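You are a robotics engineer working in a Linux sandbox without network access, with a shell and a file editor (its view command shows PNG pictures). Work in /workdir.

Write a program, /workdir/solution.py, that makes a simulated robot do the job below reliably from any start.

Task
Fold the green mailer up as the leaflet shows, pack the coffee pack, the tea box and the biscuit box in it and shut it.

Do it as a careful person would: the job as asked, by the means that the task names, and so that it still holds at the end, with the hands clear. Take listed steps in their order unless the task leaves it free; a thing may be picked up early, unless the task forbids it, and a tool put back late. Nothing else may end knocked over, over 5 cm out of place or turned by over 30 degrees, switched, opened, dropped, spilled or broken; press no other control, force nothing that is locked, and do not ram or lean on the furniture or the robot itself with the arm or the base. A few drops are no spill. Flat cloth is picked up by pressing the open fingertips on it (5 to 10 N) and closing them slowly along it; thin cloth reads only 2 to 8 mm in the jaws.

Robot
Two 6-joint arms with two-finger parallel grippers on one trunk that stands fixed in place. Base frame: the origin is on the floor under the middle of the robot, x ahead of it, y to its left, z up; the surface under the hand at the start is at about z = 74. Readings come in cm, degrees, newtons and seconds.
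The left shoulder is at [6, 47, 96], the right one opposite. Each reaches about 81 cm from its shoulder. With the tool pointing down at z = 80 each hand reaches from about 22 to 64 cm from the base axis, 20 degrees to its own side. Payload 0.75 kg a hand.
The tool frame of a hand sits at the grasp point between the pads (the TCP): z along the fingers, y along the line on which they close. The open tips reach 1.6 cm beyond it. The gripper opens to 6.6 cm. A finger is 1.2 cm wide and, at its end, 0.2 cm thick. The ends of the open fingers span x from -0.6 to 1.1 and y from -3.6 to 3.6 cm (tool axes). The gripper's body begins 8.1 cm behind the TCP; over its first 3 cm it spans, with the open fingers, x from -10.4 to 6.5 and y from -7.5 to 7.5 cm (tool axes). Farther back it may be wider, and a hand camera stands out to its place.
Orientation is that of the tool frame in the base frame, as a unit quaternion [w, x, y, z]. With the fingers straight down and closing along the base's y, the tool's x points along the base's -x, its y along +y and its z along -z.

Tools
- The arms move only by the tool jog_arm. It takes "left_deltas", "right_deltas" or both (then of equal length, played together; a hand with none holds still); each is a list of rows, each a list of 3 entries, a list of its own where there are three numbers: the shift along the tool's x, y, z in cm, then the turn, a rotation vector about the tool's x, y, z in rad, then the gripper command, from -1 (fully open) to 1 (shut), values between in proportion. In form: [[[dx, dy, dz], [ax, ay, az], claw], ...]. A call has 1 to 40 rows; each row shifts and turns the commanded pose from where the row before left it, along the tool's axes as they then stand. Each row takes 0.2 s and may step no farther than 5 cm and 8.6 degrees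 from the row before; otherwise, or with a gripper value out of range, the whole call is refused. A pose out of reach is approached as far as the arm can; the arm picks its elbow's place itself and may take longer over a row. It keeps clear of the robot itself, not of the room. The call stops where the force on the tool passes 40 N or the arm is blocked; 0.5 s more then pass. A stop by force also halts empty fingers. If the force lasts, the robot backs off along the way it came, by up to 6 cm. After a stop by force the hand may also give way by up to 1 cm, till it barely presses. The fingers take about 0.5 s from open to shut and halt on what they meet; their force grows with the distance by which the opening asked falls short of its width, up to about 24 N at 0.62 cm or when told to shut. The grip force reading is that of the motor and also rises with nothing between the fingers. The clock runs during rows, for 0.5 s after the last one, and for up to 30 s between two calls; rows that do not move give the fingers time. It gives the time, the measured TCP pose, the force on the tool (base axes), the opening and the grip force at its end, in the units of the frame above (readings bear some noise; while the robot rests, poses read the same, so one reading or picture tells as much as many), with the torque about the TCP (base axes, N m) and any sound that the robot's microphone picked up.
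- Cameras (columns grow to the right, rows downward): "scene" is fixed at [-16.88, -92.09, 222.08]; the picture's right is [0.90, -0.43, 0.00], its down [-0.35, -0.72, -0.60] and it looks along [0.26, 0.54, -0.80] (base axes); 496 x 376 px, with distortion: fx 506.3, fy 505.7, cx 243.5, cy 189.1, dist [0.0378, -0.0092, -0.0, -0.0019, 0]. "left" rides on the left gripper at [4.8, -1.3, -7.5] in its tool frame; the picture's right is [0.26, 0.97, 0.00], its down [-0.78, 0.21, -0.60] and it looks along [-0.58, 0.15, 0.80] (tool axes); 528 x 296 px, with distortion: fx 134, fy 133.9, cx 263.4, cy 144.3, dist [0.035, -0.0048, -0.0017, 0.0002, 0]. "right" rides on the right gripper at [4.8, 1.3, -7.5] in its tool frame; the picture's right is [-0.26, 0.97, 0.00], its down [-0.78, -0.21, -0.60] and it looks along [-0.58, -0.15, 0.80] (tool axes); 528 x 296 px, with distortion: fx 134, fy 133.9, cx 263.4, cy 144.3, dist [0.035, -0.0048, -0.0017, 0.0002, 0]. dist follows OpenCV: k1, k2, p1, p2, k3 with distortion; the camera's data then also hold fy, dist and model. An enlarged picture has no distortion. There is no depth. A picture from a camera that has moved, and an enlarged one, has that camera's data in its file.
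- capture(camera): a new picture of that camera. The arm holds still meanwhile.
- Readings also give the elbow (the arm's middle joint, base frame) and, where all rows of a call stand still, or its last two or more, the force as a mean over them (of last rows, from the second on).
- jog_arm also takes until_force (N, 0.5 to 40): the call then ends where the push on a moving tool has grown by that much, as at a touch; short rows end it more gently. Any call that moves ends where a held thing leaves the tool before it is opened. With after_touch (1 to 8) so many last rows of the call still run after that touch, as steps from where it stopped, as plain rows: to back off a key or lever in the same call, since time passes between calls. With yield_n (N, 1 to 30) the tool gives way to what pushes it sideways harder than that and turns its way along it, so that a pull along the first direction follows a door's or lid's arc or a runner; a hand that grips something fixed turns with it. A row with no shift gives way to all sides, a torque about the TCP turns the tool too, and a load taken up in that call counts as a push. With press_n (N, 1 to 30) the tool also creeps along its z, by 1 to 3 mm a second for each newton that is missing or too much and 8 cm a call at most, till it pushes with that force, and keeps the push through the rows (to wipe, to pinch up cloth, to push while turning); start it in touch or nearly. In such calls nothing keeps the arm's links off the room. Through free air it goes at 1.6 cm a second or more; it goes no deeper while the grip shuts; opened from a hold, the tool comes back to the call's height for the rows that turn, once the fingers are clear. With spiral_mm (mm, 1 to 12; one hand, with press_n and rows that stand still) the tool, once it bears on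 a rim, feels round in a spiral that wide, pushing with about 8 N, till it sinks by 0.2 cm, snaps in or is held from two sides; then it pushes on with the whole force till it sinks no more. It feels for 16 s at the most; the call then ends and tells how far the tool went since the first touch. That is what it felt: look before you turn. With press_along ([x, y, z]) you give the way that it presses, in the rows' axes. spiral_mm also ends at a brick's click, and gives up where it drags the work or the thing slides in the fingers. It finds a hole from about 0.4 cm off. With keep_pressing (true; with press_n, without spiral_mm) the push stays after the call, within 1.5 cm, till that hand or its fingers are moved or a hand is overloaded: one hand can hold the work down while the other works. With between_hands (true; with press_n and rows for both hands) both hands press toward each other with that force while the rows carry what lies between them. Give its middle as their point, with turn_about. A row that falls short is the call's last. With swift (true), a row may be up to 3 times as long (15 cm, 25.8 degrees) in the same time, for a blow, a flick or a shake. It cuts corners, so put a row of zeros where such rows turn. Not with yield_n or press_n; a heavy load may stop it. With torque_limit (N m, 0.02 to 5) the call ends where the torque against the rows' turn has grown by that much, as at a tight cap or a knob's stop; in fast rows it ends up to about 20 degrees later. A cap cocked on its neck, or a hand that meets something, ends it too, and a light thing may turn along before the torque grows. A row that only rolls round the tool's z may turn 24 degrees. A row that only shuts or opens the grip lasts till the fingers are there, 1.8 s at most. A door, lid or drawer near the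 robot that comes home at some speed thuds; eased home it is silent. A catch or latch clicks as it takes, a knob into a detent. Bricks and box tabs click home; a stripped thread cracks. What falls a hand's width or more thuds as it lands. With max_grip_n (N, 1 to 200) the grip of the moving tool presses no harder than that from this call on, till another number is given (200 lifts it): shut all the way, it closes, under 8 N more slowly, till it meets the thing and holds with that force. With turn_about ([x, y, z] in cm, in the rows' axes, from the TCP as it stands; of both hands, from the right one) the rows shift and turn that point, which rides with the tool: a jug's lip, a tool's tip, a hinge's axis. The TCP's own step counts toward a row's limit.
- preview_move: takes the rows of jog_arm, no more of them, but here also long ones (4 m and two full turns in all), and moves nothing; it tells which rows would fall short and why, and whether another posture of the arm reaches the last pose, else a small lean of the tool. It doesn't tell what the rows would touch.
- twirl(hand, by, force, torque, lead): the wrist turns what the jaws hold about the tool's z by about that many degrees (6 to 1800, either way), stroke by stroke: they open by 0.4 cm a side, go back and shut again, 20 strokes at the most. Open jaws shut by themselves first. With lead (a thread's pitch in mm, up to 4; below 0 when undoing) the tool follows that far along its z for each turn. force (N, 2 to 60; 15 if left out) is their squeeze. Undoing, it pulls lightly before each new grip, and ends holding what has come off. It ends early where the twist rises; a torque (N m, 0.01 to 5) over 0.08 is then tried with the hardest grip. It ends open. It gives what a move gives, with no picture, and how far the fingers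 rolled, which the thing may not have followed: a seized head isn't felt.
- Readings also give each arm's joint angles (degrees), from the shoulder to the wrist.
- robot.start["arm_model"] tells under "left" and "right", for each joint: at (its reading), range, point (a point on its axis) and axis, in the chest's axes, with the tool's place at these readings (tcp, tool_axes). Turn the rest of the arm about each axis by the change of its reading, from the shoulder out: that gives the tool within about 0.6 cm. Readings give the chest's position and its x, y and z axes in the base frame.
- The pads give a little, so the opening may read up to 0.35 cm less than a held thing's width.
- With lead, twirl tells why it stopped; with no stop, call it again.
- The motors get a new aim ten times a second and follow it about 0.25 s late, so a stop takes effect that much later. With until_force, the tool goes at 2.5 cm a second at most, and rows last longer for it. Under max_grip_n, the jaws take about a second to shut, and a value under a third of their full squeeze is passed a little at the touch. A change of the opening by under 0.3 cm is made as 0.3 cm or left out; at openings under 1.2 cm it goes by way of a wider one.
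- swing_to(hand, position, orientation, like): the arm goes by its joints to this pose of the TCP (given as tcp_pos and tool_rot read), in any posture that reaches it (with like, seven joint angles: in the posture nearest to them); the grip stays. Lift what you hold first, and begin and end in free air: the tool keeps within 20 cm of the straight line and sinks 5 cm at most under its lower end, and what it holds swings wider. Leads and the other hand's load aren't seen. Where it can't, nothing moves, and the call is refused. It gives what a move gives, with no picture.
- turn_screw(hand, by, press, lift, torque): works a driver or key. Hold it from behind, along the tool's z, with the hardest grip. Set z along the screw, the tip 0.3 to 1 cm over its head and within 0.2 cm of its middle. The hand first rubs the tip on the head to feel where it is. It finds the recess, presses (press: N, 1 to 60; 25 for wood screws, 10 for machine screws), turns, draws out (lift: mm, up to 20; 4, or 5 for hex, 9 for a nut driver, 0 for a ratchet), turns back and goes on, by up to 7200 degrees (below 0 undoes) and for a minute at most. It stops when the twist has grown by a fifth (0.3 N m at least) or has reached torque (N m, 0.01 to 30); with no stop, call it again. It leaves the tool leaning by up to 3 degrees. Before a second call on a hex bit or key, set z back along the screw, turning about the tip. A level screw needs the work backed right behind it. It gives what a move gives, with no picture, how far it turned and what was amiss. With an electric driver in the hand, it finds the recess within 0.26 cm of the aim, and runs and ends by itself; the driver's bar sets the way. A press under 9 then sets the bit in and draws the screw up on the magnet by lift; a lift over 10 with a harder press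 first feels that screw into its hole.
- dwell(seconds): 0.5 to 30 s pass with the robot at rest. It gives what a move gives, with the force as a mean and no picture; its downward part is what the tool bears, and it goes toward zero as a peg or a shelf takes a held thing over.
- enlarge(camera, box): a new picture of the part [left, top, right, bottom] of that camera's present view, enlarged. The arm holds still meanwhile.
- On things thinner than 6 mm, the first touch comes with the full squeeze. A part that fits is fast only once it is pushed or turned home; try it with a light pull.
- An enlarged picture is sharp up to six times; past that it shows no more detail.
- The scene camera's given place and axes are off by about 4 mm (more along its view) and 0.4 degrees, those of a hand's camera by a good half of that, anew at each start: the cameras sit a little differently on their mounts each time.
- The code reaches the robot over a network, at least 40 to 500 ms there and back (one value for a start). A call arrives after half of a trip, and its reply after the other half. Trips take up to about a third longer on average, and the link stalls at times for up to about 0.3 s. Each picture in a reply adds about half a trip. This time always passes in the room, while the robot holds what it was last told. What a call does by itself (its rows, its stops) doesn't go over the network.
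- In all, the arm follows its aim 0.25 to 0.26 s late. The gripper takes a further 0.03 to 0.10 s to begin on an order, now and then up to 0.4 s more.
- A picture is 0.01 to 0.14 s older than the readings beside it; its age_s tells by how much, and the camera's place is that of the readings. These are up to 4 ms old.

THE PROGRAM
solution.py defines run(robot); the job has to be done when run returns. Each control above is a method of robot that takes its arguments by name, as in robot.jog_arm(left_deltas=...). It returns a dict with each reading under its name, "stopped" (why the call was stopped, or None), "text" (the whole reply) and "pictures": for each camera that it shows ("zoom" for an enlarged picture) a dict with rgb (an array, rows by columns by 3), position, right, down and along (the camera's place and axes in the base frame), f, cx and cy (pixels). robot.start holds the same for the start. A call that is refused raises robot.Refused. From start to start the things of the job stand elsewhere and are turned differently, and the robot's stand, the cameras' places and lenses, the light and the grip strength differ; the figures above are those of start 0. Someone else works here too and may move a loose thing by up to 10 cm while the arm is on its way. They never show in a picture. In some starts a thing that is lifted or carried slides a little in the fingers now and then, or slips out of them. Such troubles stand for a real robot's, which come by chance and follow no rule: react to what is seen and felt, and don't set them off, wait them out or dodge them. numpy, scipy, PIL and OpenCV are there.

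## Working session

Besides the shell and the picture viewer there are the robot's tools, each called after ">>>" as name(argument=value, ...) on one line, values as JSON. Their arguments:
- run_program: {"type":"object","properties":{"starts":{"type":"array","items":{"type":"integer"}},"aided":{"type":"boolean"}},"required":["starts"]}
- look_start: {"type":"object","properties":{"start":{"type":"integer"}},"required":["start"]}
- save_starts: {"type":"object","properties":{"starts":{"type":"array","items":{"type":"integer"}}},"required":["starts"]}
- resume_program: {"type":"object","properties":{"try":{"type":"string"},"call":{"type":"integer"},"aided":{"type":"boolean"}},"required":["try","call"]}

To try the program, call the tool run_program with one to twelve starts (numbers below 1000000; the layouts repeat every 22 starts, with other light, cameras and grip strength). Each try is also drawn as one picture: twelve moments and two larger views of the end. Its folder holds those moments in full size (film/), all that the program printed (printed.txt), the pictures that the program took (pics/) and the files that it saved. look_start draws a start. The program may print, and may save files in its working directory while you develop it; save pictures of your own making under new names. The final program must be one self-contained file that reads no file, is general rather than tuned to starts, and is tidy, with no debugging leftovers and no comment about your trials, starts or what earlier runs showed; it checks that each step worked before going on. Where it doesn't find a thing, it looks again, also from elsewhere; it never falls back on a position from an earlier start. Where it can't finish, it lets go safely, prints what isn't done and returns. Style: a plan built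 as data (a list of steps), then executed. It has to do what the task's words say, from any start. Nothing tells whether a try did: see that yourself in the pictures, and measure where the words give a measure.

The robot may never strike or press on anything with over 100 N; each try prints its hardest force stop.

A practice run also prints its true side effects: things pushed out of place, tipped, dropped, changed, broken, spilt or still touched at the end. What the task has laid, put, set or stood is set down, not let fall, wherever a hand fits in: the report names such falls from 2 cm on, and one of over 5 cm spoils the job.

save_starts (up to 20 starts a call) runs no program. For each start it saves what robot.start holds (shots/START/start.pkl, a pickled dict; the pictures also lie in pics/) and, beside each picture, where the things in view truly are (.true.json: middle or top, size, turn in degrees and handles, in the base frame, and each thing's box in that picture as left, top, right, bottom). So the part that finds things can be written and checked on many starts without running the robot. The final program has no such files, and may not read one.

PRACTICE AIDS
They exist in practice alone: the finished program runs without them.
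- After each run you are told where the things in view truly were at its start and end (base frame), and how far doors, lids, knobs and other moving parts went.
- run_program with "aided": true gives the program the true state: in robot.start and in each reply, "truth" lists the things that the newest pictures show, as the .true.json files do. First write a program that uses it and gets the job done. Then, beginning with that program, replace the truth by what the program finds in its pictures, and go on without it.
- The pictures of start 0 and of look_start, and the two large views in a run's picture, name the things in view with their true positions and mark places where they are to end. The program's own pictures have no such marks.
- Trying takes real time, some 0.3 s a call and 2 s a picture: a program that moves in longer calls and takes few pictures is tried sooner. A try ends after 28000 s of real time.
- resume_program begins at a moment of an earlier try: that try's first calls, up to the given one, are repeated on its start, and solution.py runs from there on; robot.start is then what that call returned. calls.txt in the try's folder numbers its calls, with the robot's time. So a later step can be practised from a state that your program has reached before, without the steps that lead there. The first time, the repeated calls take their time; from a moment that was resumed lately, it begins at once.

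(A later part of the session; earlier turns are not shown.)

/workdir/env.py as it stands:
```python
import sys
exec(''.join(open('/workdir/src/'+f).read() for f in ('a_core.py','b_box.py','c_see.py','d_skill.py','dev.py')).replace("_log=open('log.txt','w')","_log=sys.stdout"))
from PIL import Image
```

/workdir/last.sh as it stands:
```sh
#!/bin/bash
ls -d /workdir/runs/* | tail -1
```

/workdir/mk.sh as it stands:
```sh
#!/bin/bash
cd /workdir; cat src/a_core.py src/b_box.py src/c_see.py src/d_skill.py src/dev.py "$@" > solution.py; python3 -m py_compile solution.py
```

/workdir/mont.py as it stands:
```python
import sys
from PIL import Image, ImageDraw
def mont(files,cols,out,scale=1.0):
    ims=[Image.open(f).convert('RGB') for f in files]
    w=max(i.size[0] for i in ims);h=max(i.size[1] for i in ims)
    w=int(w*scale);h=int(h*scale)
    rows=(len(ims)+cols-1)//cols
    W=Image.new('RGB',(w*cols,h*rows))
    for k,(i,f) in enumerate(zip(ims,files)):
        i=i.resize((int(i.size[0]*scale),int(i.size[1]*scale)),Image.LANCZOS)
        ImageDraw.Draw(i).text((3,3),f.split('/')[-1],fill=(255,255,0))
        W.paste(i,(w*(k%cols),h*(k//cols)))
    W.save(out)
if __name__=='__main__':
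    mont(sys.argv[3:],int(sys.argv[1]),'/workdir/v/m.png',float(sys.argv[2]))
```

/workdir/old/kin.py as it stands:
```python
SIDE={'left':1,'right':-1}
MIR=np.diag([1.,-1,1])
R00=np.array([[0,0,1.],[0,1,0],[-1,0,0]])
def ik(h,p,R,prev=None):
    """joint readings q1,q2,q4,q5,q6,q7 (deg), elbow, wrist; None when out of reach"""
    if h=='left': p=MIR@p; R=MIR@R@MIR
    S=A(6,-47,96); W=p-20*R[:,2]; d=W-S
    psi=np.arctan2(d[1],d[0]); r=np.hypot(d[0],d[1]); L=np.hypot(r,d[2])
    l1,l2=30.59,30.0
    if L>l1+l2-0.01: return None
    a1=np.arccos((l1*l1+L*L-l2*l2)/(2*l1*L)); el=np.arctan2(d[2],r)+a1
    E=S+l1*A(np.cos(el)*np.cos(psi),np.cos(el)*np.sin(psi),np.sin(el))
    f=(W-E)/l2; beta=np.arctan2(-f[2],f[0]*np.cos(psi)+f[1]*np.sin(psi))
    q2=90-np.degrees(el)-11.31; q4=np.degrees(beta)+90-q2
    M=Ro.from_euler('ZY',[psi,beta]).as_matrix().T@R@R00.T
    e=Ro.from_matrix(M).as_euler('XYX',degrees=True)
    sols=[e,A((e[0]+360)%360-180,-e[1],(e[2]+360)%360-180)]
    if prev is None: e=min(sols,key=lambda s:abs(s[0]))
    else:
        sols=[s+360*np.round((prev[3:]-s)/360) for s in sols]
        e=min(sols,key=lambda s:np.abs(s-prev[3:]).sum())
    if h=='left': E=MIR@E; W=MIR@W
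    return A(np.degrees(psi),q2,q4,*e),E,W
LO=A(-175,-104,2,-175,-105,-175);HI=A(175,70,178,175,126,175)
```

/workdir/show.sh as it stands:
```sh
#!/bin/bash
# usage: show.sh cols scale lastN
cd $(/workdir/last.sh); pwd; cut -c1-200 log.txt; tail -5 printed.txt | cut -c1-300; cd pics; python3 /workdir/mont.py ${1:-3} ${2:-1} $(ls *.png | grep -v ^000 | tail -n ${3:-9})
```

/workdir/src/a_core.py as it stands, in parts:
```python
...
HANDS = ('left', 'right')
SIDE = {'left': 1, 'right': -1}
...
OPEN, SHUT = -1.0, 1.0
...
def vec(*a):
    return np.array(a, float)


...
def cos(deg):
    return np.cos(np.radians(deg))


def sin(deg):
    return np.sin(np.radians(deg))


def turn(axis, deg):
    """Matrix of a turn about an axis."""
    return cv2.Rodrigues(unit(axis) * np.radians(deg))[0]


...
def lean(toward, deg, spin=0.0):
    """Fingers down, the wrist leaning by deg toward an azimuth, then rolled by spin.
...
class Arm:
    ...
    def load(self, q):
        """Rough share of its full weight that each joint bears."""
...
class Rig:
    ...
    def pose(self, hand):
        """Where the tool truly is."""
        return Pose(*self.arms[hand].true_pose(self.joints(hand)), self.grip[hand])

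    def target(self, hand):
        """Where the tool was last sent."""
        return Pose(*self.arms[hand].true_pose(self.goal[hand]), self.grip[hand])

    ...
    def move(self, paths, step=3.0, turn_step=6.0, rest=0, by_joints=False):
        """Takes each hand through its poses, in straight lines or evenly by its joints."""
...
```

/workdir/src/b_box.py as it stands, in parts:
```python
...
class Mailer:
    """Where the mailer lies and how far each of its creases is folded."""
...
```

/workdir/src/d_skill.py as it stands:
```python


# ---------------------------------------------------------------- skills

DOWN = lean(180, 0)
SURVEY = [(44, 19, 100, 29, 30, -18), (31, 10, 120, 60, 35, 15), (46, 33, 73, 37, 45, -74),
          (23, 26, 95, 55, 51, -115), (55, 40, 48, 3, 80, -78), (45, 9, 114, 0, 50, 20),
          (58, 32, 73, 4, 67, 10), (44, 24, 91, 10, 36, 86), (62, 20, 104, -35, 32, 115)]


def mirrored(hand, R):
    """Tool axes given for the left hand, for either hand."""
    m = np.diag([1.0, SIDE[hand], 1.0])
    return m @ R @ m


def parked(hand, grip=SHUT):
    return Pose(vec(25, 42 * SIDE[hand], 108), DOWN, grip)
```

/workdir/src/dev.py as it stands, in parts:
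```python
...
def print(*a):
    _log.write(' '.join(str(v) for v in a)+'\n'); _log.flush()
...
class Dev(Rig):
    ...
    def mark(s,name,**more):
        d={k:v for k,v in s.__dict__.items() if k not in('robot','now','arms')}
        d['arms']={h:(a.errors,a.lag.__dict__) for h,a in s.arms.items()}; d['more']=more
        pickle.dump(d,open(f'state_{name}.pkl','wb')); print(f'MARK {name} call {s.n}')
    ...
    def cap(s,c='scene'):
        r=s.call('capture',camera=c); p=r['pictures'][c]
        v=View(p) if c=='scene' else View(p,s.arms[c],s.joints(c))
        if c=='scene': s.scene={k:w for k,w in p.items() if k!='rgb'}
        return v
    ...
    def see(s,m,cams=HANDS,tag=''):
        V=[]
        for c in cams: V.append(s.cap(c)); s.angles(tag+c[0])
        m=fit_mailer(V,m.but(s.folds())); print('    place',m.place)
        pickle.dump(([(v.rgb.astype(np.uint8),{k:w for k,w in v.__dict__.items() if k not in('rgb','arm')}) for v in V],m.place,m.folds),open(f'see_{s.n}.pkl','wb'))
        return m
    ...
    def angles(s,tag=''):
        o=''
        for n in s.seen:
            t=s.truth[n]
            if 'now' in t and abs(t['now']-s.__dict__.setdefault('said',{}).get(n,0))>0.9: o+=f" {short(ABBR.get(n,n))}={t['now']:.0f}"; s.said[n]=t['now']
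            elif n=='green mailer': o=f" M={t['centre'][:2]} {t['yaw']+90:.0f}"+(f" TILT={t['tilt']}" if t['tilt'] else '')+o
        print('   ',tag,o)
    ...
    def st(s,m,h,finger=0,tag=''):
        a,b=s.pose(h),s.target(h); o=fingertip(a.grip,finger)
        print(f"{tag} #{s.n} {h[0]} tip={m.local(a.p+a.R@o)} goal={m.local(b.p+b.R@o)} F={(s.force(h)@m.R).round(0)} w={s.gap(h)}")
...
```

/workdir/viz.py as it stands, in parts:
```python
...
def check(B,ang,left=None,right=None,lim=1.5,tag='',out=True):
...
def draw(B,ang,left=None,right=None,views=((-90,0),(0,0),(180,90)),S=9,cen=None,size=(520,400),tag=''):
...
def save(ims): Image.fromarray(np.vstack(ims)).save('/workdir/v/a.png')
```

View /workdir/start0/pics/000_scene.png

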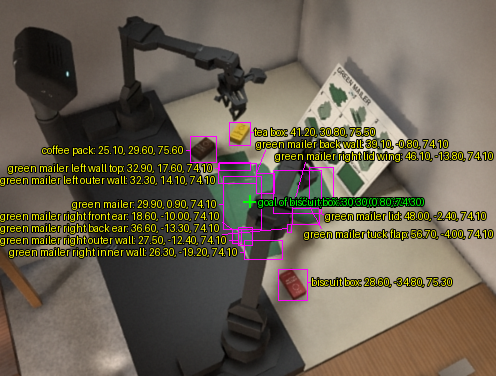

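```bash
cd /workdir && ls shots/5 shots/5/pics pics | head -40; python3 -c "
import json
for t in json.load(open('shots/5/pics/000_scene.true.json')): print(t)
" | cut -c1-420; ls runs/002_start10/pics runs/003_start5/pics | head -60
```

```text
pics:

shots/5:
pics
start.pkl

shots/5/pics:
000_left.json
000_left.png
000_left.true.json
000_right.json
000_right.png
000_right.true.json
000_scene.json
000_scene.png
000_scene.true.json
time_s
things
runs/002_start10/pics:
000_left.json
000_left.png
000_right.json
000_right.png
000_scene.json
000_scene.png
004_scene.json
004_scene.png
005_zoom.json
005_zoom.png
006_zoom.json
006_zoom.png
007_zoom.json
007_zoom.png
008_zoom.json
008_zoom.png
009_zoom.json
009_zoom.png
010_zoom.json
010_zoom.png
011_zoom.json
011_zoom.png
012_zoom.json
012_zoom.png
013_zoom.json
013_zoom.png
014_zoom.json
014_zoom.png

runs/003_start5/pics:
000_left.json
000_left.png
000_right.json
000_right.png
000_scene.json
000_scene.png
002_zoom.json
002_zoom.png
005_zoom.json
005_zoom.png
007_zoom.json
007_zoom.png
011_zoom.json
011_zoom.png
012_zoom.json
012_zoom.png
015_zoom.json
015_zoom.png
016_zoom.json
016_zoom.png
020_scene.json
020_scene.png
035_zoom.json
035_zoom.png
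036_right.json
036_right.png
```

```bash
cd /workdir && python3 -c "
import json
for t in json.load(open('shots/5/pics/000_scene.true.json'))['things']: print({k:v for k,v in t.items() if k!='box'})
" | cut -c1-330; cd runs/002_start10/pics; python3 /workdir/mont.py 3 1 005_zoom.png 006_zoom.png 007_zoom.png 008_zoom.png 009_zoom.png 010_zoom.png
```

```text
{'name': 'green mailer', 'centre': [28.8, 5.4, 74.1], 'size': [20.6, 12.3, 0.3], 'yaw': -80.0, 'tilt': 0, 'foot_top_z': [74.0, 74.3]}
{'name': 'coffee pack', 'centre': [33.4, 35.1, 75.6], 'size': [5.2, 8.8, 3.2], 'yaw': -163.0, 'tilt': 0, 'foot_top_z': [74.0, 77.2]}
{'name': 'green mailer inside', 'top': [29.2, 5.5, 74.3], 'size': [16.2, 9.6], 'yaw': -80.0}
{'name': 'tea box', 'centre': [45.6, 30.5, 75.5], 'size': [5.0, 8.5, 3.0], 'yaw': -164.0, 'tilt': 0, 'foot_top_z': [74.0, 77.0]}
{'name': 'biscuit box', 'centre': [27.5, -37.1, 75.3], 'size': [4.8, 9.0, 2.6], 'yaw': -123.0, 'tilt': 0, 'foot_top_z': [74.0, 76.6]}
{'name': 'green mailer right outer wall', 'centre': [31.1, -7.9, 74.1], 'moves': 'turns', 'axis': [-0.99, -0.17, 0.0], 'pivot': [30.6, -4.8, 74.1], 'now': 0.0, 'shut_open': [90.0, 0.0]}
{'name': 'green mailer right back ear', 'centre': [40.0, -5.6, 74.1], 'handles': [[40.0, -7.8, 74.1]], 'moves': 'turns', 'axis': [-0.99, -0.17, 0.0], 'pivot': [39.8, -2.8, 74.1], 'now': 0.0, 'shut_open': [90.0, 0.0]}
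{'name': 'green mailer right wall top', 'centre': [31.7, -11.3, 74.1], 'moves': 'turns', 'axis': [-0.99, -0.17, 0.0], 'pivot': [31.7, -11.0, 74.1], 'now': 0.0, 'shut_open': [90.0, 0.0]}
{'name': 'green mailer right inner wall', 'centre': [32.3, -14.7, 74.1], 'handles': [[32.7, -17.0, 74.1]], 'moves': 'turns', 'axis': [-0.99, -0.17, 0.0], 'pivot': [31.8, -11.6, 74.1], 'now': 0.0, 'shut_open': [90.0, 0.0]}
{'name': 'green mailer right front ear', 'centre': [22.0, -8.7, 74.1], 'handles': [[22.7, -10.8, 74.1]], 'moves': 'turns', 'axis': [-0.99, -0.17, 0.0], 'pivot': [21.3, -6.0, 74.1], 'now': -0.0, 'shut_open': [90.0, 0.0]}
{'name': 'green mailer back wall', 'centre': [38.0, 7.0, 74.1], 'moves': 'turns', 'axis': [0.17, -0.99, 0.0], 'pivot': [34.9, 6.5, 74.1], 'now': -0.0, 'shut_open': [90.0, 0.0]}
{'name': 'green mailer right lid wing', 'centre': [49.1, -2.8, 74.1], 'handles': [[50.7, -4.8, 74.1]], 'moves': 'turns', 'axis': [-0.99, -0.17, 0.0], 'pivot': [48.4, -0.5, 74.1], 'now': 0.0, 'shut_open': [90.0, 0.0]}
{'name': 'green mailer front wall', 'centre': [19.7, 3.9, 74.1], 'moves': 'turns', 'axis': [-0.17, 0.99, 0.0], 'pivot': [22.8, 4.4, 74.1], 'now': 0.0, 'shut_open': [90.0, 0.0]}
{'name': 'green mailer left back ear', 'centre': [35.7, 19.5, 74.1], 'handles': [[35.0, 21.6, 74.1]], 'moves': 'turns', 'axis': [0.99, 0.17, 0.0], 'pivot': [36.4, 16.9, 74.1], 'now': 0.0, 'shut_open': [90.0, 0.0]}
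{'name': 'green mailer lid', 'centre': [47.0, 8.5, 74.1], 'moves': 'turns', 'axis': [0.17, -0.99, 0.0], 'pivot': [41.1, 7.5, 74.1], 'now': -0.0, 'shut_open': [90.0, 0.0]}
{'name': 'green mailer left inner wall', 'centre': [25.4, 25.5, 74.1], 'handles': [[25.0, 27.8, 74.1]], 'moves': 'turns', 'axis': [0.99, 0.17, 0.0], 'pivot': [25.9, 22.5, 74.1], 'now': 0.0, 'shut_open': [90.0, 0.0]}
```

View /workdir/v/m.png

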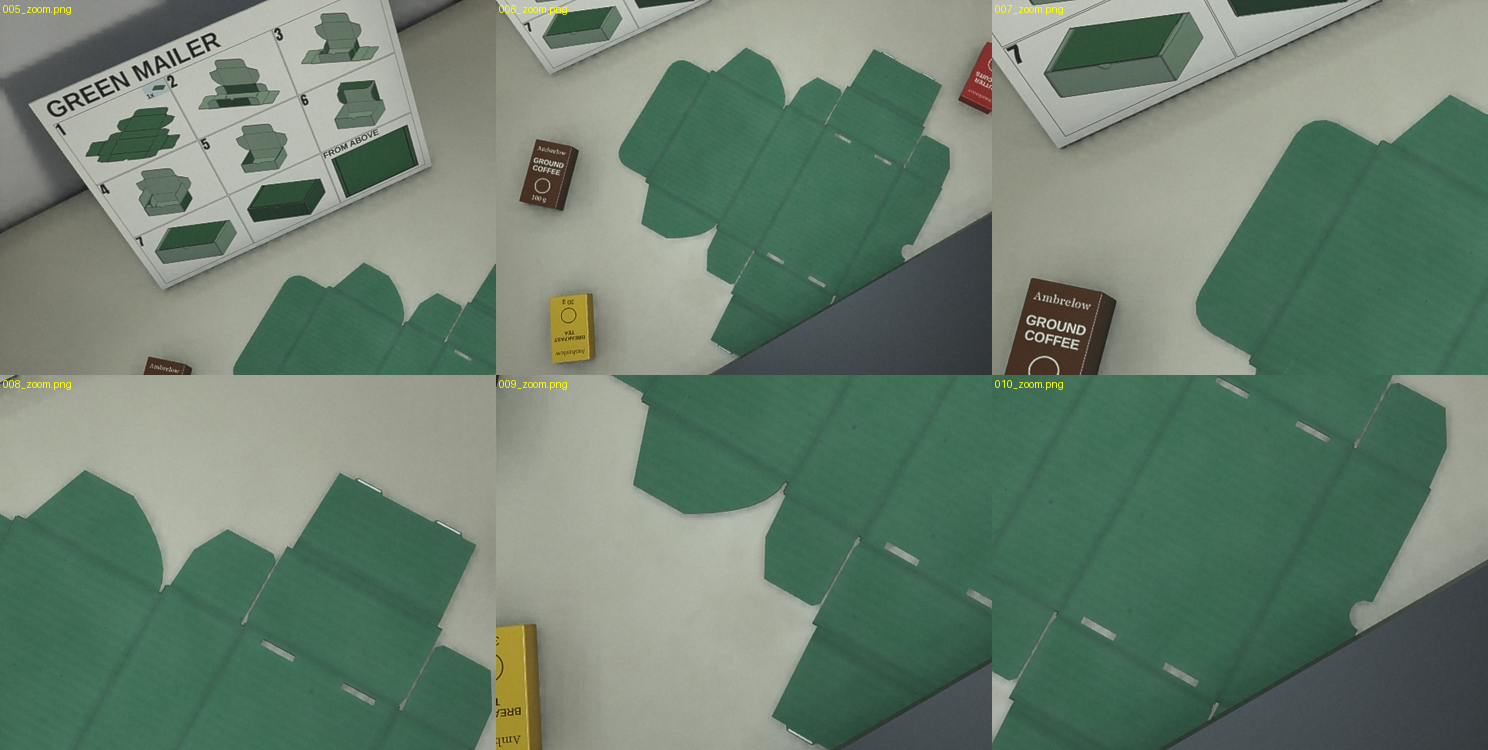

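```bash
cd /workdir && cat e_bw.py | head -40; echo ----; cat t2.py; echo; cat mont.py
```

```text
def main(x):
    m=Mailer(*x.load('/workdir/runs/012_start5/state_drag.pkl')['m'])
    m=locate_flat([x.cap(h) for h in HANDS],m); print(m.place)
    H=lambda u,v,w:m.pose((u,v,w),lean(90,20))
    E=lambda v,w,ln=35:m.pose((19.8,v,w),lean(-90,ln,90),OPEN,-1)
    x.move({'left':H(19.8,5,6),'right':E(-15.3,6)},by_joints=True)
    x.move({'left':[H(19.8,5,1.5),H(19.8,5,-0.7)],'right':[E(-15.3,2),E(-15.3,1)]},step=1.5,rest=1); x.st(m,'left'); x.st(m,'right',-1)
    x.move({'right':E(-15.3,0)},step=0.5,rest=1); x.st(m,'right',-1)
    x.move({'right':E(-13.45,0)},step=0.3,rest=1); x.st(m,'right',-1)
    r=4.27
    for a,b in ((0,10),(10,25),(25,40),(40,55)):
        x.move({'right':[E(-9.18-r*cos(t),0.1+r*sin(t)) for t in np.linspace(a,b,4)[1:]]},rest=1); x.st(m,'right',-1); x.cap('right'); x.angles()
    x.move({'right':[E(-9.18-7*cos(50),0.1+7*sin(50)),E(-17,4)]},rest=1); x.cap('right'); x.angles()
    x.move({'left':[H(19.8,5,3),H(0,5,3),H(0,5,1.5),H(0,5,-0.2)],'right':[E(-17,4,58),E(-16,2,58),E(-16,1,58),E(-16,0.35,58)]},rest=1); x.st(m,'left'); x.st(m,'right',-1)
    x.mark('wing',m=m.place)
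    def F(th,v=-11.3):
        return m.pose(vec(6.15,0,.15)+turn(-Y,th)@(vec(19.8,v,0.35)-vec(6.15,0,.15)),lean(-90,58,90),OPEN,-1)
    x.move({'right':F(0)},step=1,rest=1); x.st(m,'right',-1); x.cap('right'); x.angles()
    for a,b in ((0,15),(15,40),(40,65)):
        x.move({'right':[F(t) for t in np.linspace(a,b,6)[1:]]},rest=1); x.st(m,'right',-1); x.cap('right'); x.angles()
    x.move({'right':[F(55),F(40),F(35,-18)]},rest=1); x.cap('right'); x.angles(); x.cap(); x.angles()
    x.mark('bw1',m=m.place)
----
exec(open('viz.py').read())
m=Mailer(31,0,0); ims=[]
for hold in (m.pose((-3.5,8,0.3),lean(90,48,0)),):
  for th in (0,20,45,70,90,110):
    v=np.interp(th,[5,30],[-11.3,-7.5]); sp=np.interp(th,[15,90],[90,0])
    tip=vec(6.15,0,.15)+turn(-Y,th)@vec(12.35,v,0.0)
    P=m.pose(tip,lean(-90,58,sp),OPEN,-1)
    f={'back wall':th+6*(th>0),'lid':-12*(th>0),'right wing':35}
    check(m,f,hold,P,tag=f'{th}',lim=2.2)
    if th in(110,): ims.append(draw(m,f,hold,P))
save(ims)

import sys
from PIL import Image, ImageDraw
def mont(files,cols,out,scale=1.0):
    ims=[Image.open(f).convert('RGB') for f in files]
    w=max(i.size[0] for i in ims);h=max(i.size[1] for i in ims)
    w=int(w*scale);h=int(h*scale)
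    rows=(len(ims)+cols-1)//cols
    W=Image.new('RGB',(w*cols,h*rows))
    for k,(i,f) in enumerate(zip(ims,files)):
        i=i.resize((int(i.size[0]*scale),int(i.size[1]*scale)),Image.LANCZOS)
        ImageDraw.Draw(i).text((3,3),f.split('/')[-1],fill=(255,255,0))
        W.paste(i,(w*(k%cols),h*(k//cols)))
    W.save(out)
if __name__=='__main__':
    mont(sys.argv[3:],int(sys.argv[1]),'/workdir/v/m.png',float(sys.argv[2]))
```

```bash
cd /workdir && cat > t2.py <<'EOF'
exec(open('viz.py').read())
m=Mailer(31,0,0); ims=[]
for hold,ths in ((m.pose((-2,6,0.3),lean(90,30,0)),(0,20,45,70,85)),(m.pose((0,19,0.3),lean(90,35,0)),(55,70,90,110))):
  for th in ths:
    v=np.interp(th,[5,30],[-11.3,-7.5]); sp=np.interp(th,[15,90],[90,0])
    tip=vec(6.15,0,.15)+turn(-Y,th)@vec(12.35,v,0.0)
    P=m.pose(tip,lean(-90,58,sp),OPEN,-1)
    f={'back wall':th-4*(th>0),'lid':10*(th>0),'right wing':35}
    check(m,f,hold,P,tag=f'{th}',lim=2.2)
    if th in(85,110,): ims.append(draw(m,f,hold,P))
save(ims)
EOF
python3 t2.py
```

```text
0 l:q=[ 53.  33. 113.  63.  20. -95.]; l.fing+-FLOOR -0.1; l.fing--FLOOR -0.1; r:q=[ 24.  51.  86.  81.  52. -37.]; r.fing--LID 1.8; r.fing--RW 1.0; r.rail-table 1.8; HH (99,)
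20 l:q=[ 53.  33. 113.  63.  20. -95.]; l.fing+-FLOOR -0.1; l.fing--FLOOR -0.1; r:q=[ 27.  45.  87.  80.  50. -37.]; r.fing--LID -0.1; r.fing--RW -0.1; HH (99,)
45 l:q=[ 53.  33. 113.  63.  20. -95.]; l.fing+-FLOOR -0.1; l.fing--FLOOR -0.1; r:q=[ 31.  35.  97.  82.  47. -67.]; r.fing--LID -0.1; r.fing--RW -0.1; r.rail-RW 2.0; HH (99,)
70 l:q=[ 53.  33. 113.  63.  20. -95.]; l.fing+-FLOOR -0.1; l.fing--FLOOR -0.1; r:q=[  34.   26.  111.   89.   45. -102.]; r.fing--LID -0.1; r.fing--FLAP 2.0; r.fing--RW -0.1; HH (8.6, 'd405', 'fing+')
85 l:q=[ 53.  33. 113.  63.  20. -95.]; l.fing+-FLOOR -0.1; l.fing--FLOOR -0.1; l.rail-LID 1.4; l.rail-LW 1.4; r:q=[ 37.  22. 118. -86. -43.  54.]; r.fing--LID -0.1; r.fing--FLAP 1.9; r.fing--RW -0.1; HH (8.7, 'd405', 'fing+')
55 l:q=[  32.   27.  132.   89.   29. -141.]; l.fing+-LOW 1.8; l.fing+-LWT 1.1; l.fing+-LIW -0.1; l.fing--LOW 1.8; l.fing--LWT 1.1; l.fing--LIW -0.1; r:q=[ 32.  31. 103.  84.  46. -80.]; r.fing--LID -0.1; r.fing--RW -0.1; r.rail-RW 2.1; HH (99,)
70 l:q=[  32.   27.  132.   89.   29. -141.]; l.fing+-LOW 1.8; l.fing+-LWT 1.1; l.fing+-LIW -0.1; l.fing--LOW 1.8; l.fing--LWT 1.1; l.fing--LIW -0.1; r:q=[  34.   26.  111.   89.   45. -102.]; r.fing--LID -0.1; r.fing--FLAP 2.0; r.fing--RW -0.1; HH (99,)
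90 l:q=[  32.   27.  132.   89.   29. -141.]; l.fing+-LOW 1.8; l.fing+-LWT 1.1; l.fing+-LIW -0.1; l.fing--LOW 1.8; l.fing--LWT 1.1; l.fing--LIW -0.1; r:q=[ 37.  21. 121. -83. -43.  46.]; r.fing--LID -0.1; r.fing--FLAP 2.0; r.fing--RW 0.0; HH (99,)
110 l:q=[  32.   27.  132.   89.   29. -141.]; l.fing+-LOW 1.8; l.fing+-LWT 1.1; l.fing+-LIW -0.1; l.fing--LOW 1.8; l.fing--LWT 1.1; l.fing--LIW -0.1; l.d405-LW 1.4; r:q=[ 42.  19. 128. -73. -41.  38.]; r.fing--LID -0.1; r.fing--RW 0.0; HH (99,)
```

View /workdir/v/a.png

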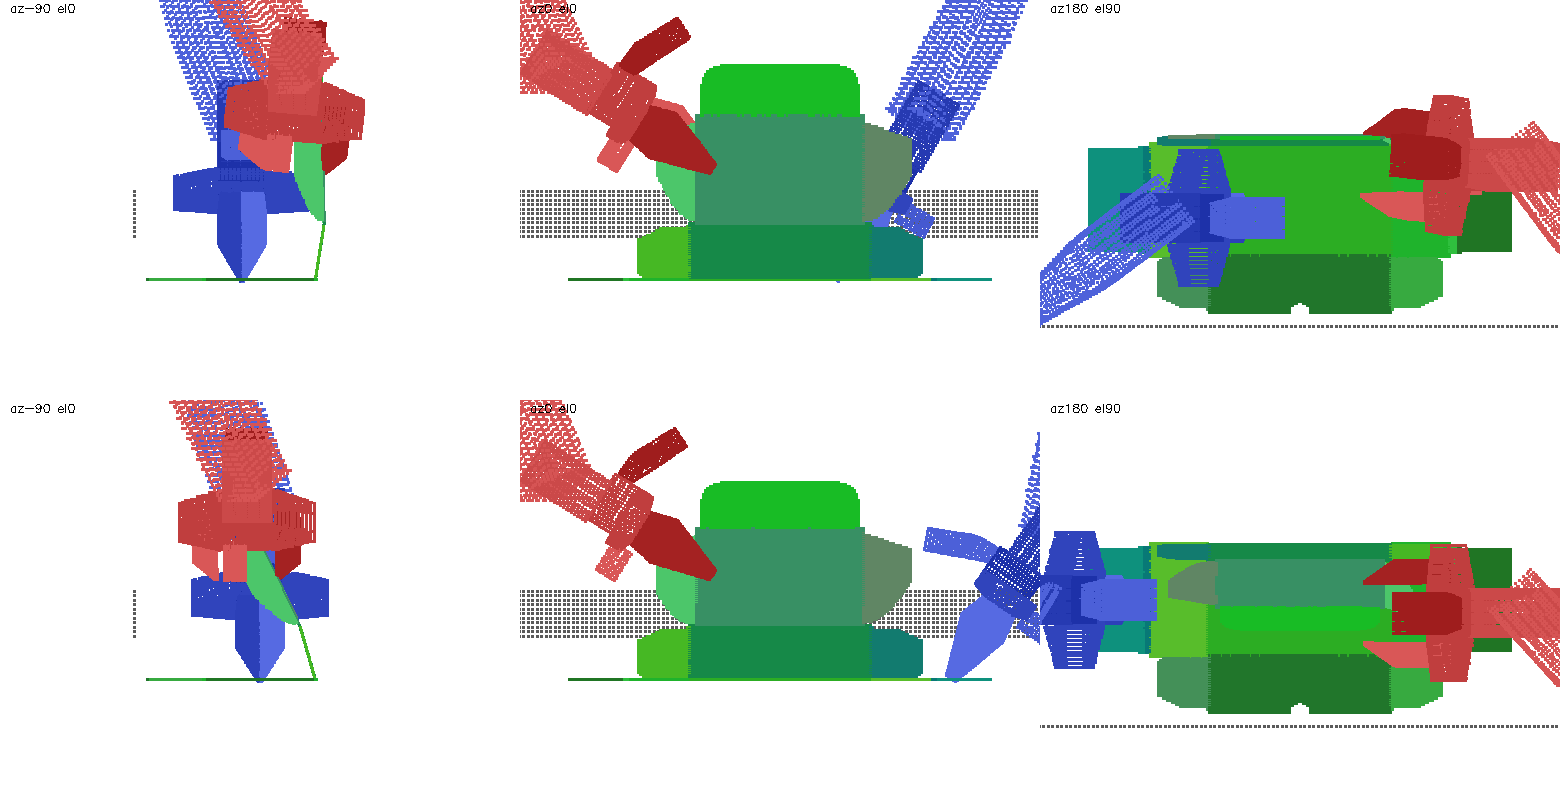

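```bash
cd /workdir && cat > lib.py <<'EOF'
def poke(x,m,h,at,out,r,top=45,N=12):
    """at: point on the crease (u,v); out: azimuth of the free edge"""
    d=vec(cos(out),sin(out),0); R=lean(out,22,-90*SIDE[h]); f=SIDE[h]; c=vec(*at,0)
    E=lambda rad,w,push=(0,0,0):m.pose(c+d*rad+Z*w,R,OPEN,f,push)
    r+=0.1
    x.move({h:E(r+.8,6)},by_joints=True)
    x.move({h:[E(r+.8,1),E(r+.8,0.05),E(r+.8,0.05,-2*Z)]},step=1.5,rest=1); x.st(m,h,f)
    x.move({h:[E(r,0.05,-2*Z),E(r,0.05,-N*d-2*Z)]},step=0.3,rest=1); x.st(m,h,f)
    x.move({h:[E(r*cos(t),0.15+r*sin(t),-N*(d*cos(t)+Z*sin(t))+2*(Z*cos(t)-d*sin(t))*(t>0)) for t in np.linspace(0,top,9)]},step=0.4,rest=1); x.st(m,h,f)
    x.move({h:[E(r*cos(top),0.15+r*sin(top)),E((r+1.5)*cos(top),0.15+(r+1.5)*sin(top)),E(r+2,6)]},step=1.5)
def hold(x,m,h,u,v,R,F=20):
    x.move({h:m.pose((u,v,8),R)},by_joints=True)
    x.move({h:[m.pose((u,v,1.5),R),m.pose((u,v,.35),R),m.pose((u,v,.35),R,push=(0,0,-F))]},step=2,rest=1)
def release(x,h,up=8):
    t=x.target(h); x.move({h:[t,t._replace(p=t.p+Z*up)]})
EOF
cat > e.py <<'EOF'
def main(x):
    m=Mailer(*x.load('/workdir/runs/012_start5/state_drag.pkl')['m'])
    m=x.see(m)
    hold(x,m,'left',19.8,5,lean(90,20))
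    poke(x,m,'right',(19.8,-9.18),-90,5.37)
    release(x,'left'); m=x.see(m)
    hold(x,m,'left',-2.5,6,lean(90,30))
    def F(th,v=None,w=0):
        vv=np.interp(th,[5,30],[-11.3,-7.5]) if v is None else v; sp=np.interp(th,[15,90],[90,0])
        return m.pose(vec(6.15,0,.15)+turn(-Y,th)@vec(12.35,vv,0.2)+Z*w,lean(-90,58,sp),OPEN,-1)
    x.move({'right':[F(0,-16,5),F(0,-16,1),F(0,-16)]},rest=1); x.st(m,'right',-1)
    x.move({'right':F(0)},step=1,rest=1); x.st(m,'right',-1); x.cap('right'); x.angles()
    for a,b in ((0,15),(15,40),(40,60),(60,80)):
        x.move({'right':[F(t) for t in np.linspace(a,b,6)[1:]]},rest=1); x.st(m,'right',-1); x.cap('right'); x.angles()
    x.move({'right':[F(70),F(60),F(50),F(40),F(35)]},rest=1); x.cap('right'); x.angles()
    release(x,'left',10)
    hold(x,m,'left',-2,20.5,lean(90,35)); x.cap('left'); x.angles()
    for a,b in ((35,70),(70,90),(90,100),(100,110)):
        x.move({'right':[F(t) for t in np.linspace(a,b,6)[1:]]},rest=1); x.st(m,'right',-1); x.cap('right'); x.angles()
    x.move({'right':[F(100),F(90),F(80),F(70)]},rest=1); x.cap('right'); x.angles(); x.cap('left'); x.angles()
    x.mark('bw2',m=m.place)
    x.cap(); x.angles()
EOF
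./mk.sh lib.py e.py
```

```text
(no output)
```

>>> resume_program(try="012_start5", call=53, aided=true)

```text
start 5: the program ran to its end; ended at 172 s after 43 calls; force stops 0; side effects: welcome left inner is still touched; picture: runs/018_start5/film.png
truly, at the start (base frame, cm): green mailer middle [28.8, 5.4, 74.1], turned -80.0 degrees; coffee pack middle [33.4, 35.1, 75.6], turned -163.0 degrees; green mailer inside top [29.2, 5.5, 74.3], turned -80.0 degrees; tea box middle [45.6, 30.5, 75.5], turned -164.0 degrees; biscuit box middle [27.5, -37.1, 75.3], turned -123.0 degrees; green mailer right outer wall middle [31.1, -7.9, 74.1], turned to 0.0 degrees (shut 90.0, open 0.0); green mailer right back ear middle [40.0, -5.6, 74.1], turned to 0.0 degrees (shut 90.0, open 0.0); green mailer right wall top middle [31.7, -11.3, 74.1], turned to 0.0 degrees (shut 90.0, open 0.0); green mailer right inner wall middle [32.3, -14.7, 74.1], turned to 0.0 degrees (shut 90.0, open 0.0); green mailer right front ear middle [22.0, -8.7, 74.1], turned to -0.0 degrees (shut 90.0, open 0.0); green mailer back wall middle [38.0, 7.0, 74.1], turned to -0.0 degrees (shut 90.0, open 0.0); green mailer right lid wing middle [49.1, -2.8, 74.1], turned to 0.0 degrees (shut 90.0, open 0.0); green mailer front wall middle [19.7, 3.9, 74.1], turned to 0.0 degrees (shut 90.0, open 0.0); green mailer left back ear middle [35.7, 19.5, 74.1], turned to 0.0 degrees (shut 90.0, open 0.0); green mailer lid middle [47.0, 8.5, 74.1], turned to -0.0 degrees (shut 90.0, open 0.0); green mailer left inner wall middle [25.4, 25.5, 74.1], turned to 0.0 degrees (shut 90.0, open 0.0)
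truly, at the end (base frame, cm): green mailer middle [31.0, -2.0, 74.2], turned -82.0 degrees; coffee pack middle [33.4, 35.1, 75.6], turned -163.0 degrees; green mailer inside top [31.4, -1.9, 74.3], turned -82.0 degrees; tea box middle [45.6, 30.5, 75.5], turned -164.0 degrees; biscuit box middle [27.5, -37.1, 75.3], turned -123.0 degrees; green mailer left inner wall middle [28.0, 18.2, 74.1], turned to 0.2 degrees (shut 90.0, open 0.0); green mailer left wall top middle [28.5, 14.8, 74.1], turned to -0.2 degrees (shut 90.0, open 0.0); green mailer left outer wall middle [29.0, 11.3, 74.1], turned to -0.0 degrees (shut 90.0, open 0.0); green mailer left front ear middle [20.1, 9.2, 74.2], turned to 0.0 degrees (shut 90.0, open 0.0); green mailer left back ear middle [38.2, 11.9, 74.2], turned to 0.1 degrees (shut 90.0, open 0.0); green mailer right back ear middle [42.0, -13.3, 74.2], turned to 0.0 degrees (shut 90.0, open 0.0); green mailer right outer wall middle [33.0, -15.4, 74.2], turned to 0.1 degrees (shut 90.0, open 0.0); green mailer back wall middle [40.2, -0.6, 74.2], turned to 1.3 degrees (shut 90.0, open 0.0); green mailer right wall top middle [33.5, -18.8, 74.2], turned to -0.0 degrees (shut 90.0, open 0.0); green mailer right lid wing middle [51.0, -10.1, 75.9], turned to 41.8 degrees (shut 90.0, open 0.0); green mailer right inner wall middle [34.0, -22.2, 74.2], turned to -0.0 degrees (shut 90.0, open 0.0)
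truly, parts that move: green mailer right outer wall turns from 90 (shut) to 0 (open) degrees: 0 at the start, 0 to 0.1 on the way, 0.1 at the end; green mailer right back ear turns from 90 (shut) to 0 (open) degrees: 0 at the start, 0 to 0 on the way, 0 at the end; green mailer right wall top turns from 90 (shut) to 0 (open) degrees: 0 at the start, 0 to 0 on the way, -0 at the end; green mailer right inner wall turns from 90 (shut) to 0 (open) degrees: 0 at the start, 0 to 0 on the way, -0 at the end; green mailer right front ear turns from 90 (shut) to 0 (open) degrees: -0 at the start, -0 to -0 on the way, 0 at the end; green mailer back wall turns from 90 (shut) to 0 (open) degrees: -0 at the start, -0 to 8.3 on the way, 1.3 at the end; green mailer right lid wing turns from 90 (shut) to 0 (open) degrees: 0 at the start, 0 to 46.5 on the way, 41.8 at the end; green mailer front wall turns from 90 (shut) to 0 (open) degrees: 0 at the start, 0 to 0.2 on the way, 0.1 at the end
```

```bash
cd /workdir && ./show.sh 3 0.8 12
```

```text
/workdir/runs/018_start5
    l  M=[30.5, -2.2] 6
    r  M=[30.5, -2.2] 6
    place [30.75 -2.41  5.34]
 #59 r tip=[ 19.69 -15.72  -0.15] goal=[ 19.8  -15.45   0.05] F=[-1. -1.  4.] w=6.57
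 #60 r tip=[ 19.63 -14.69  -0.06] goal=[ 19.8  -14.65   0.05] F=[ -9. -15.   3.] w=6.61
 #61 r tip=[ 19.68 -12.98   3.81] goal=[ 19.8  -13.05   4.02] F=[ 2. -8. -0.] w=6.61
    l  M=[30.5, -2.0] 6 RW=19
    r  M=[30.5, -2.0] 6
    place [30.72 -2.52  5.84]
 #68 r tip=[ 18.55 -16.12   0.32] goal=[ 18.5  -16.     0.35] F=[-8. -2.  3.] w=6.57
 #69 r tip=[ 18.57 -11.45   0.32] goal=[ 18.5  -11.3    0.35] F=[-8. -3.  3.] w=6.57
      M=[30.5, -2.1] 6 RW=21
 #71 r tip=[ 18.36 -10.56   3.04] goal=[18.03 -9.78  3.54] F=[10. -1. -7.] w=6.61
      M=[30.7, -2.0] 7 RW=37 LID=4 BW=8
 #73 r tip=[15.44 -7.65  8.14] goal=[15.48 -7.5   8.24] F=[ 8.  3. -4.] w=6.57
      M=[30.9, -1.8] 8 RW=42 BW=1 LID=-1
 #75 r tip=[12.3  -7.67 10.85] goal=[12.15 -7.5  10.95] F=[ 7.  2. -3.] w=6.57
      M=[30.9, -1.8] 8
 #77 r tip=[ 8.22 -7.65 12.32] goal=[ 8.1  -7.5  12.35] F=[ 6.  2. -4.] w=6.57
      M=[30.9, -1.8] 8
      M=[30.9, -1.8] 8
  TEXT 83 ["left hand out of reach, approached as far as the arm can: row 10 (row 10: the arm would meet the robot's body; short by 0.3 cm and 1.0 degrees)"]
      M=[31.0, -2.0] 8
 #85 r tip=[10.24 -7.61 11.78] goal=[10.19 -7.5  11.82] F=[ 8.  2. -3.] w=6.57
      M=[31.0, -2.0] 8
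 #87 r tip=[ 6.04 -7.63 12.64] goal=[ 5.95 -7.5  12.5 ] F=[ 7.  2. -2.] w=6.57
      M=[31.0, -2.0] 8
 #89 r tip=[ 3.85 -7.59 12.31] goal=[ 3.81 -7.5  12.28] F=[ 6.  1. -4.] w=6.57
      M=[31.0, -2.0] 8
 #91 r tip=[ 1.73 -7.6  11.76] goal=[ 1.74 -7.5  11.69] F=[ 6.  2. -4.] w=6.57
      M=[31.0, -2.0] 8
      M=[31.0, -2.0] 8
      M=[31.0, -2.0] 8
MARK bw2 call 95
      M=[31.0, -2.0] 8
```

View /workdir/v/m.png

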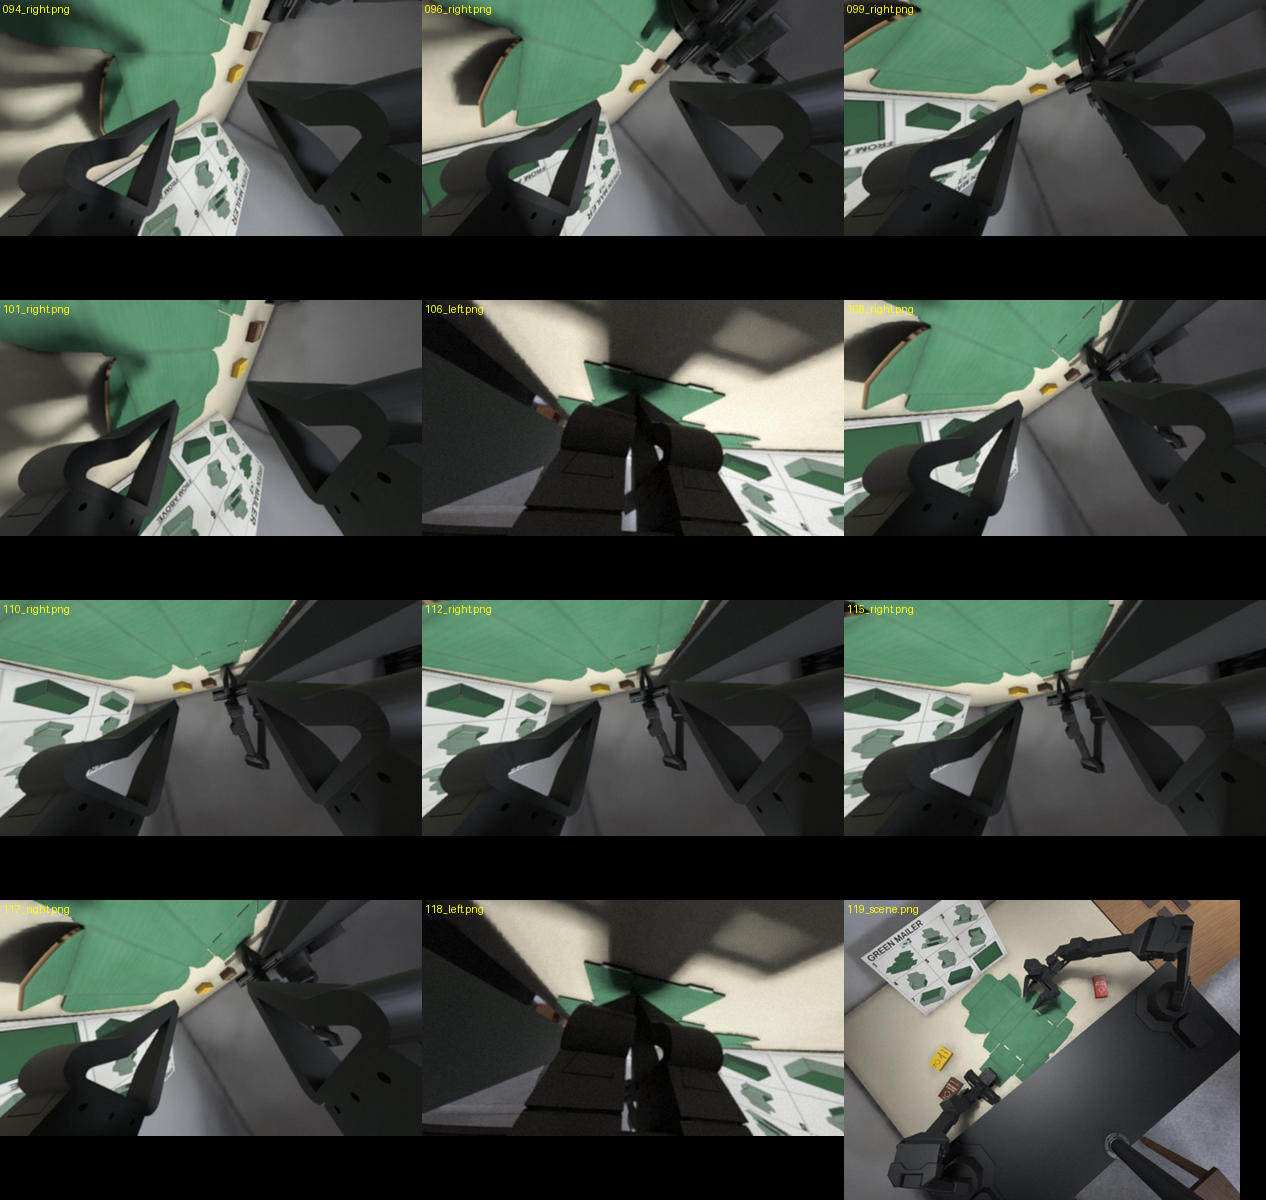

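```bash
cd /workdir && cat >> lib.py <<'EOF'
def drag(x,m,to,v=8,u=-1,F=15,ln=28):
    P=lambda mm,h,w,push=0:mm.pose((u,SIDE[h]*v,w),lean(90*SIDE[h],ln),push=(0,0,-push))
    x.move({h:P(m,h,8) for h in HANDS},by_joints=True)
    x.move({h:[P(m,h,1.5),P(m,h,.35),P(m,h,.35,F)] for h in HANDS},step=2,rest=1)
    for h in HANDS: x.st(m,h)
    ms=[Mailer(*(m.place+(vec(*to)-m.place)*t),m.folds) for t in np.linspace(0,1,9)[1:]]
    x.move({h:[P(mm,h,.35,F) for mm in ms] for h in HANDS},step=1,turn_step=3,rest=1)
    for h in HANDS: x.st(ms[-1],h)
    x.move({h:[P(ms[-1],h,.35),P(ms[-1],h,10)] for h in HANDS})
    return ms[-1]
def fork(m,th,v=-10,w=0):
    sp=np.interp(th,[15,90],[90,0])
    return m.pose(vec(6.15,0,.15)+turn(-Y,th)@vec(13.2,v,0.1)+Z*w,lean(-90,58,sp),OPEN,-1)
EOF
cat > e.py <<'EOF'
def main(x):
    m=Mailer(*x.load('/workdir/runs/012_start5/state_drag.pkl')['m'])
    m=x.see(m)
    hold(x,m,'left',19.8,5,lean(90,20))
    poke(x,m,'right',(19.8,-9.18),-90,5.37)
    release(x,'left'); m=x.see(m)
    hold(x,m,'left',-2.5,6,lean(90,30)); x.st(m,'left')
    F=lambda *a:fork(m,*a)
    x.move({'right':[F(0,-16,5),F(0,-16,1),F(0,-16)]},rest=1); x.st(m,'right',-1)
    x.move({'right':F(0)},step=1,rest=1); x.st(m,'right',-1); x.cap('right'); x.angles()
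    for a,b in ((0,15),(15,40),(40,60),(60,80)):
        x.move({'right':[F(t) for t in np.linspace(a,b,6)[1:]]},rest=1); x.st(m,'right',-1); x.cap('right'); x.angles()
    x.move({'right':[F(70),F(60),F(50),F(40),F(35),F(35,-19)]},rest=1)
    release(x,'left',10); m=x.see(m)
    x.mark('bw2',m=m.place)
    m=drag(x,m,(42,-4,0),v=9,u=-2.5); m=x.see(m)
    x.mark('bw3',m=m.place)
    x.cap(); x.angles()
EOF
./mk.sh lib.py e.py
```

```text
(no output)
```

>>> resume_program(try="012_start5", call=53, aided=true)

```text
start 5: the program ran to its end; ended at 170 s after 36 calls; force stops 0; side effects: none; picture: runs/019_start5/film.png
truly, at the start (base frame, cm): green mailer middle [28.8, 5.4, 74.1], turned -80.0 degrees; coffee pack middle [33.4, 35.1, 75.6], turned -163.0 degrees; green mailer inside top [29.2, 5.5, 74.3], turned -80.0 degrees; tea box middle [45.6, 30.5, 75.5], turned -164.0 degrees; biscuit box middle [27.5, -37.1, 75.3], turned -123.0 degrees; green mailer right outer wall middle [31.1, -7.9, 74.1], turned to 0.0 degrees (shut 90.0, open 0.0); green mailer right back ear middle [40.0, -5.6, 74.1], turned to 0.0 degrees (shut 90.0, open 0.0); green mailer right wall top middle [31.7, -11.3, 74.1], turned to 0.0 degrees (shut 90.0, open 0.0); green mailer right inner wall middle [32.3, -14.7, 74.1], turned to 0.0 degrees (shut 90.0, open 0.0); green mailer right front ear middle [22.0, -8.7, 74.1], turned to -0.0 degrees (shut 90.0, open 0.0); green mailer back wall middle [38.0, 7.0, 74.1], turned to -0.0 degrees (shut 90.0, open 0.0); green mailer right lid wing middle [49.1, -2.8, 74.1], turned to 0.0 degrees (shut 90.0, open 0.0); green mailer front wall middle [19.7, 3.9, 74.1], turned to 0.0 degrees (shut 90.0, open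 0.0); green mailer left back ear middle [35.7, 19.5, 74.1], turned to 0.0 degrees (shut 90.0, open 0.0); green mailer lid middle [47.0, 8.5, 74.1], turned to -0.0 degrees (shut 90.0, open 0.0); green mailer left inner wall middle [25.4, 25.5, 74.1], turned to 0.0 degrees (shut 90.0, open 0.0)
truly, at the end (base frame, cm): green mailer middle [40.4, -3.6, 74.2], turned -85.0 degrees; coffee pack middle [33.4, 35.1, 75.6], turned -163.0 degrees; green mailer inside top [40.8, -3.5, 74.3], turned -85.0 degrees; tea box middle [45.6, 30.5, 75.5], turned -164.0 degrees; biscuit box middle [27.5, -37.1, 75.3], turned -123.0 degrees; green mailer right outer wall middle [41.5, -17.0, 74.2], turned to 0.1 degrees (shut 90.0, open 0.0); green mailer left outer wall middle [39.3, 9.9, 74.2], turned to 0.0 degrees (shut 90.0, open 0.0); green mailer left wall top middle [39.0, 13.4, 74.2], turned to 0.0 degrees (shut 90.0, open 0.0); green mailer right front ear middle [32.3, -17.0, 74.2], turned to 0.0 degrees (shut 90.0, open 0.0); green mailer left back ear middle [48.2, 9.9, 75.5], turned to 0.1 degrees (shut 90.0, open 0.0); green mailer left front ear middle [30.2, 8.4, 74.2], turned to 0.0 degrees (shut 90.0, open 0.0); green mailer right back ear middle [50.3, -15.5, 75.5], turned to 0.0 degrees (shut 90.0, open 0.0); green mailer left inner wall middle [38.8, 16.8, 74.2], turned to -0.0 degrees (shut 90.0, open 0.0); green mailer right inner wall middle [42.1, -23.9, 74.2], turned to -0.0 degrees (shut 90.0, open 0.0); green mailer front wall middle [31.2, -4.3, 74.2], turned to 0.2 degrees (shut 90.0, open 0.0); green mailer back wall middle [49.4, -2.8, 75.6], turned to 26.8 degrees (shut 90.0, open 0.0)
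truly, parts that move: green mailer right outer wall turns from 90 (shut) to 0 (open) degrees: 0 at the start, 0 to 0.1 on the way, 0.1 at the end; green mailer right back ear turns from 90 (shut) to 0 (open) degrees: 0 at the start, 0 to 0 on the way, 0 at the end; green mailer right wall top turns from 90 (shut) to 0 (open) degrees: 0 at the start, 0 to 0 on the way, -0 at the end; green mailer right inner wall turns from 90 (shut) to 0 (open) degrees: 0 at the start, 0 to 0 on the way, -0 at the end; green mailer right front ear turns from 90 (shut) to 0 (open) degrees: -0 at the start, -0 to -0 on the way, 0 at the end; green mailer back wall turns from 90 (shut) to 0 (open) degrees: -0 at the start, -0 to 73.7 on the way, 26.8 at the end; green mailer right lid wing turns from 90 (shut) to 0 (open) degrees: 0 at the start, 0 to 30.1 on the way, 21.3 at the end; green mailer front wall turns from 90 (shut) to 0 (open) degrees: 0 at the start, 0 to 0.2 on the way, 0.2 at the end
```

```bash
cd /workdir && ./show.sh 3 0.8 9
```

```text
/workdir/runs/019_start5
    l  M=[30.5, -2.2] 6
    r  M=[30.5, -2.2] 6
    place [30.75 -2.41  5.34]
 #59 r tip=[ 19.76 -15.61  -0.03] goal=[ 19.8  -15.45   0.05] F=[ 2. -0.  8.] w=6.57
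 #60 r tip=[ 19.69 -14.73  -0.02] goal=[ 19.8  -14.65   0.05] F=[ -9. -15.   4.] w=6.61
 #61 r tip=[ 19.3  -12.21   4.26] goal=[ 19.8  -13.05   4.02] F=[-4. -3. -2.] w=6.57
    l  M=[30.5, -2.1] 6 RW=20
    r  M=[30.5, -2.1] 6
    place [30.75 -2.55  5.77]
 #67 l tip=[-2.56  6.09  0.48] goal=[-2.5   6.    0.35] F=[ 1. -5. 22.] w=0.0
 #68 r tip=[ 19.38 -16.13   0.3 ] goal=[ 19.35 -16.     0.25] F=[-7. -2.  3.] w=6.57
 #69 r tip=[ 19.37 -10.27   0.14] goal=[ 19.35 -10.     0.25] F=[-8. -4.  3.] w=6.61
      M=[30.6, -2.1] 6 RW=25
 #71 r tip=[ 18.84 -10.22   3.15] goal=[ 18.87 -10.     3.66] F=[ 9.  4. -7.] w=6.61
      M=[30.6, -2.1] 6 RW=29 LID=5 BW=11
 #73 r tip=[ 16.27 -10.37   8.26] goal=[ 16.2  -10.     8.71] F=[10.  2. -6.] w=6.61
      M=[30.6, -2.1] 6 RW=30 LID=8 BW=34
 #75 r tip=[ 12.84 -10.44  11.28] goal=[ 12.66 -10.    11.63] F=[10.  2. -5.] w=6.61
      M=[30.6, -2.1] 6 RW=29 BW=54
 #77 r tip=[  8.61 -10.37  12.95] goal=[  8.34 -10.    13.17] F=[ 9.  1. -4.] w=6.61
      M=[30.5, -2.1] 6 BW=74
    l  M=[30.5, -2.1] 6 RW=21 BW=30 LID=1
    r  M=[30.5, -2.1] 6
    place [30.88 -2.33  5.41]
MARK bw2 call 82
 #84 l tip=[-2.44  9.39  0.35] goal=[-2.5   9.    0.35] F=[-0. -1. 20.] w=0.0
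 #84 r tip=[-2.54 -9.24  0.29] goal=[-2.5  -9.    0.35] F=[ 0. -2. 21.] w=0.0
 #85 l tip=[-3.28  9.03  0.36] goal=[-2.5   9.    0.35] F=[-15.  10.  24.] w=0.0
 #85 r tip=[-3.46 -8.82  0.37] goal=[-2.5  -9.    0.35] F=[-12.  -6.  23.] w=0.0
    l  M=[40.4, -3.6] 5 BW=27
    r  M=[40.4, -3.6] 5
    place [40.76 -4.06  4.17]
MARK bw3 call 88
      M=[40.4, -3.6] 5
```

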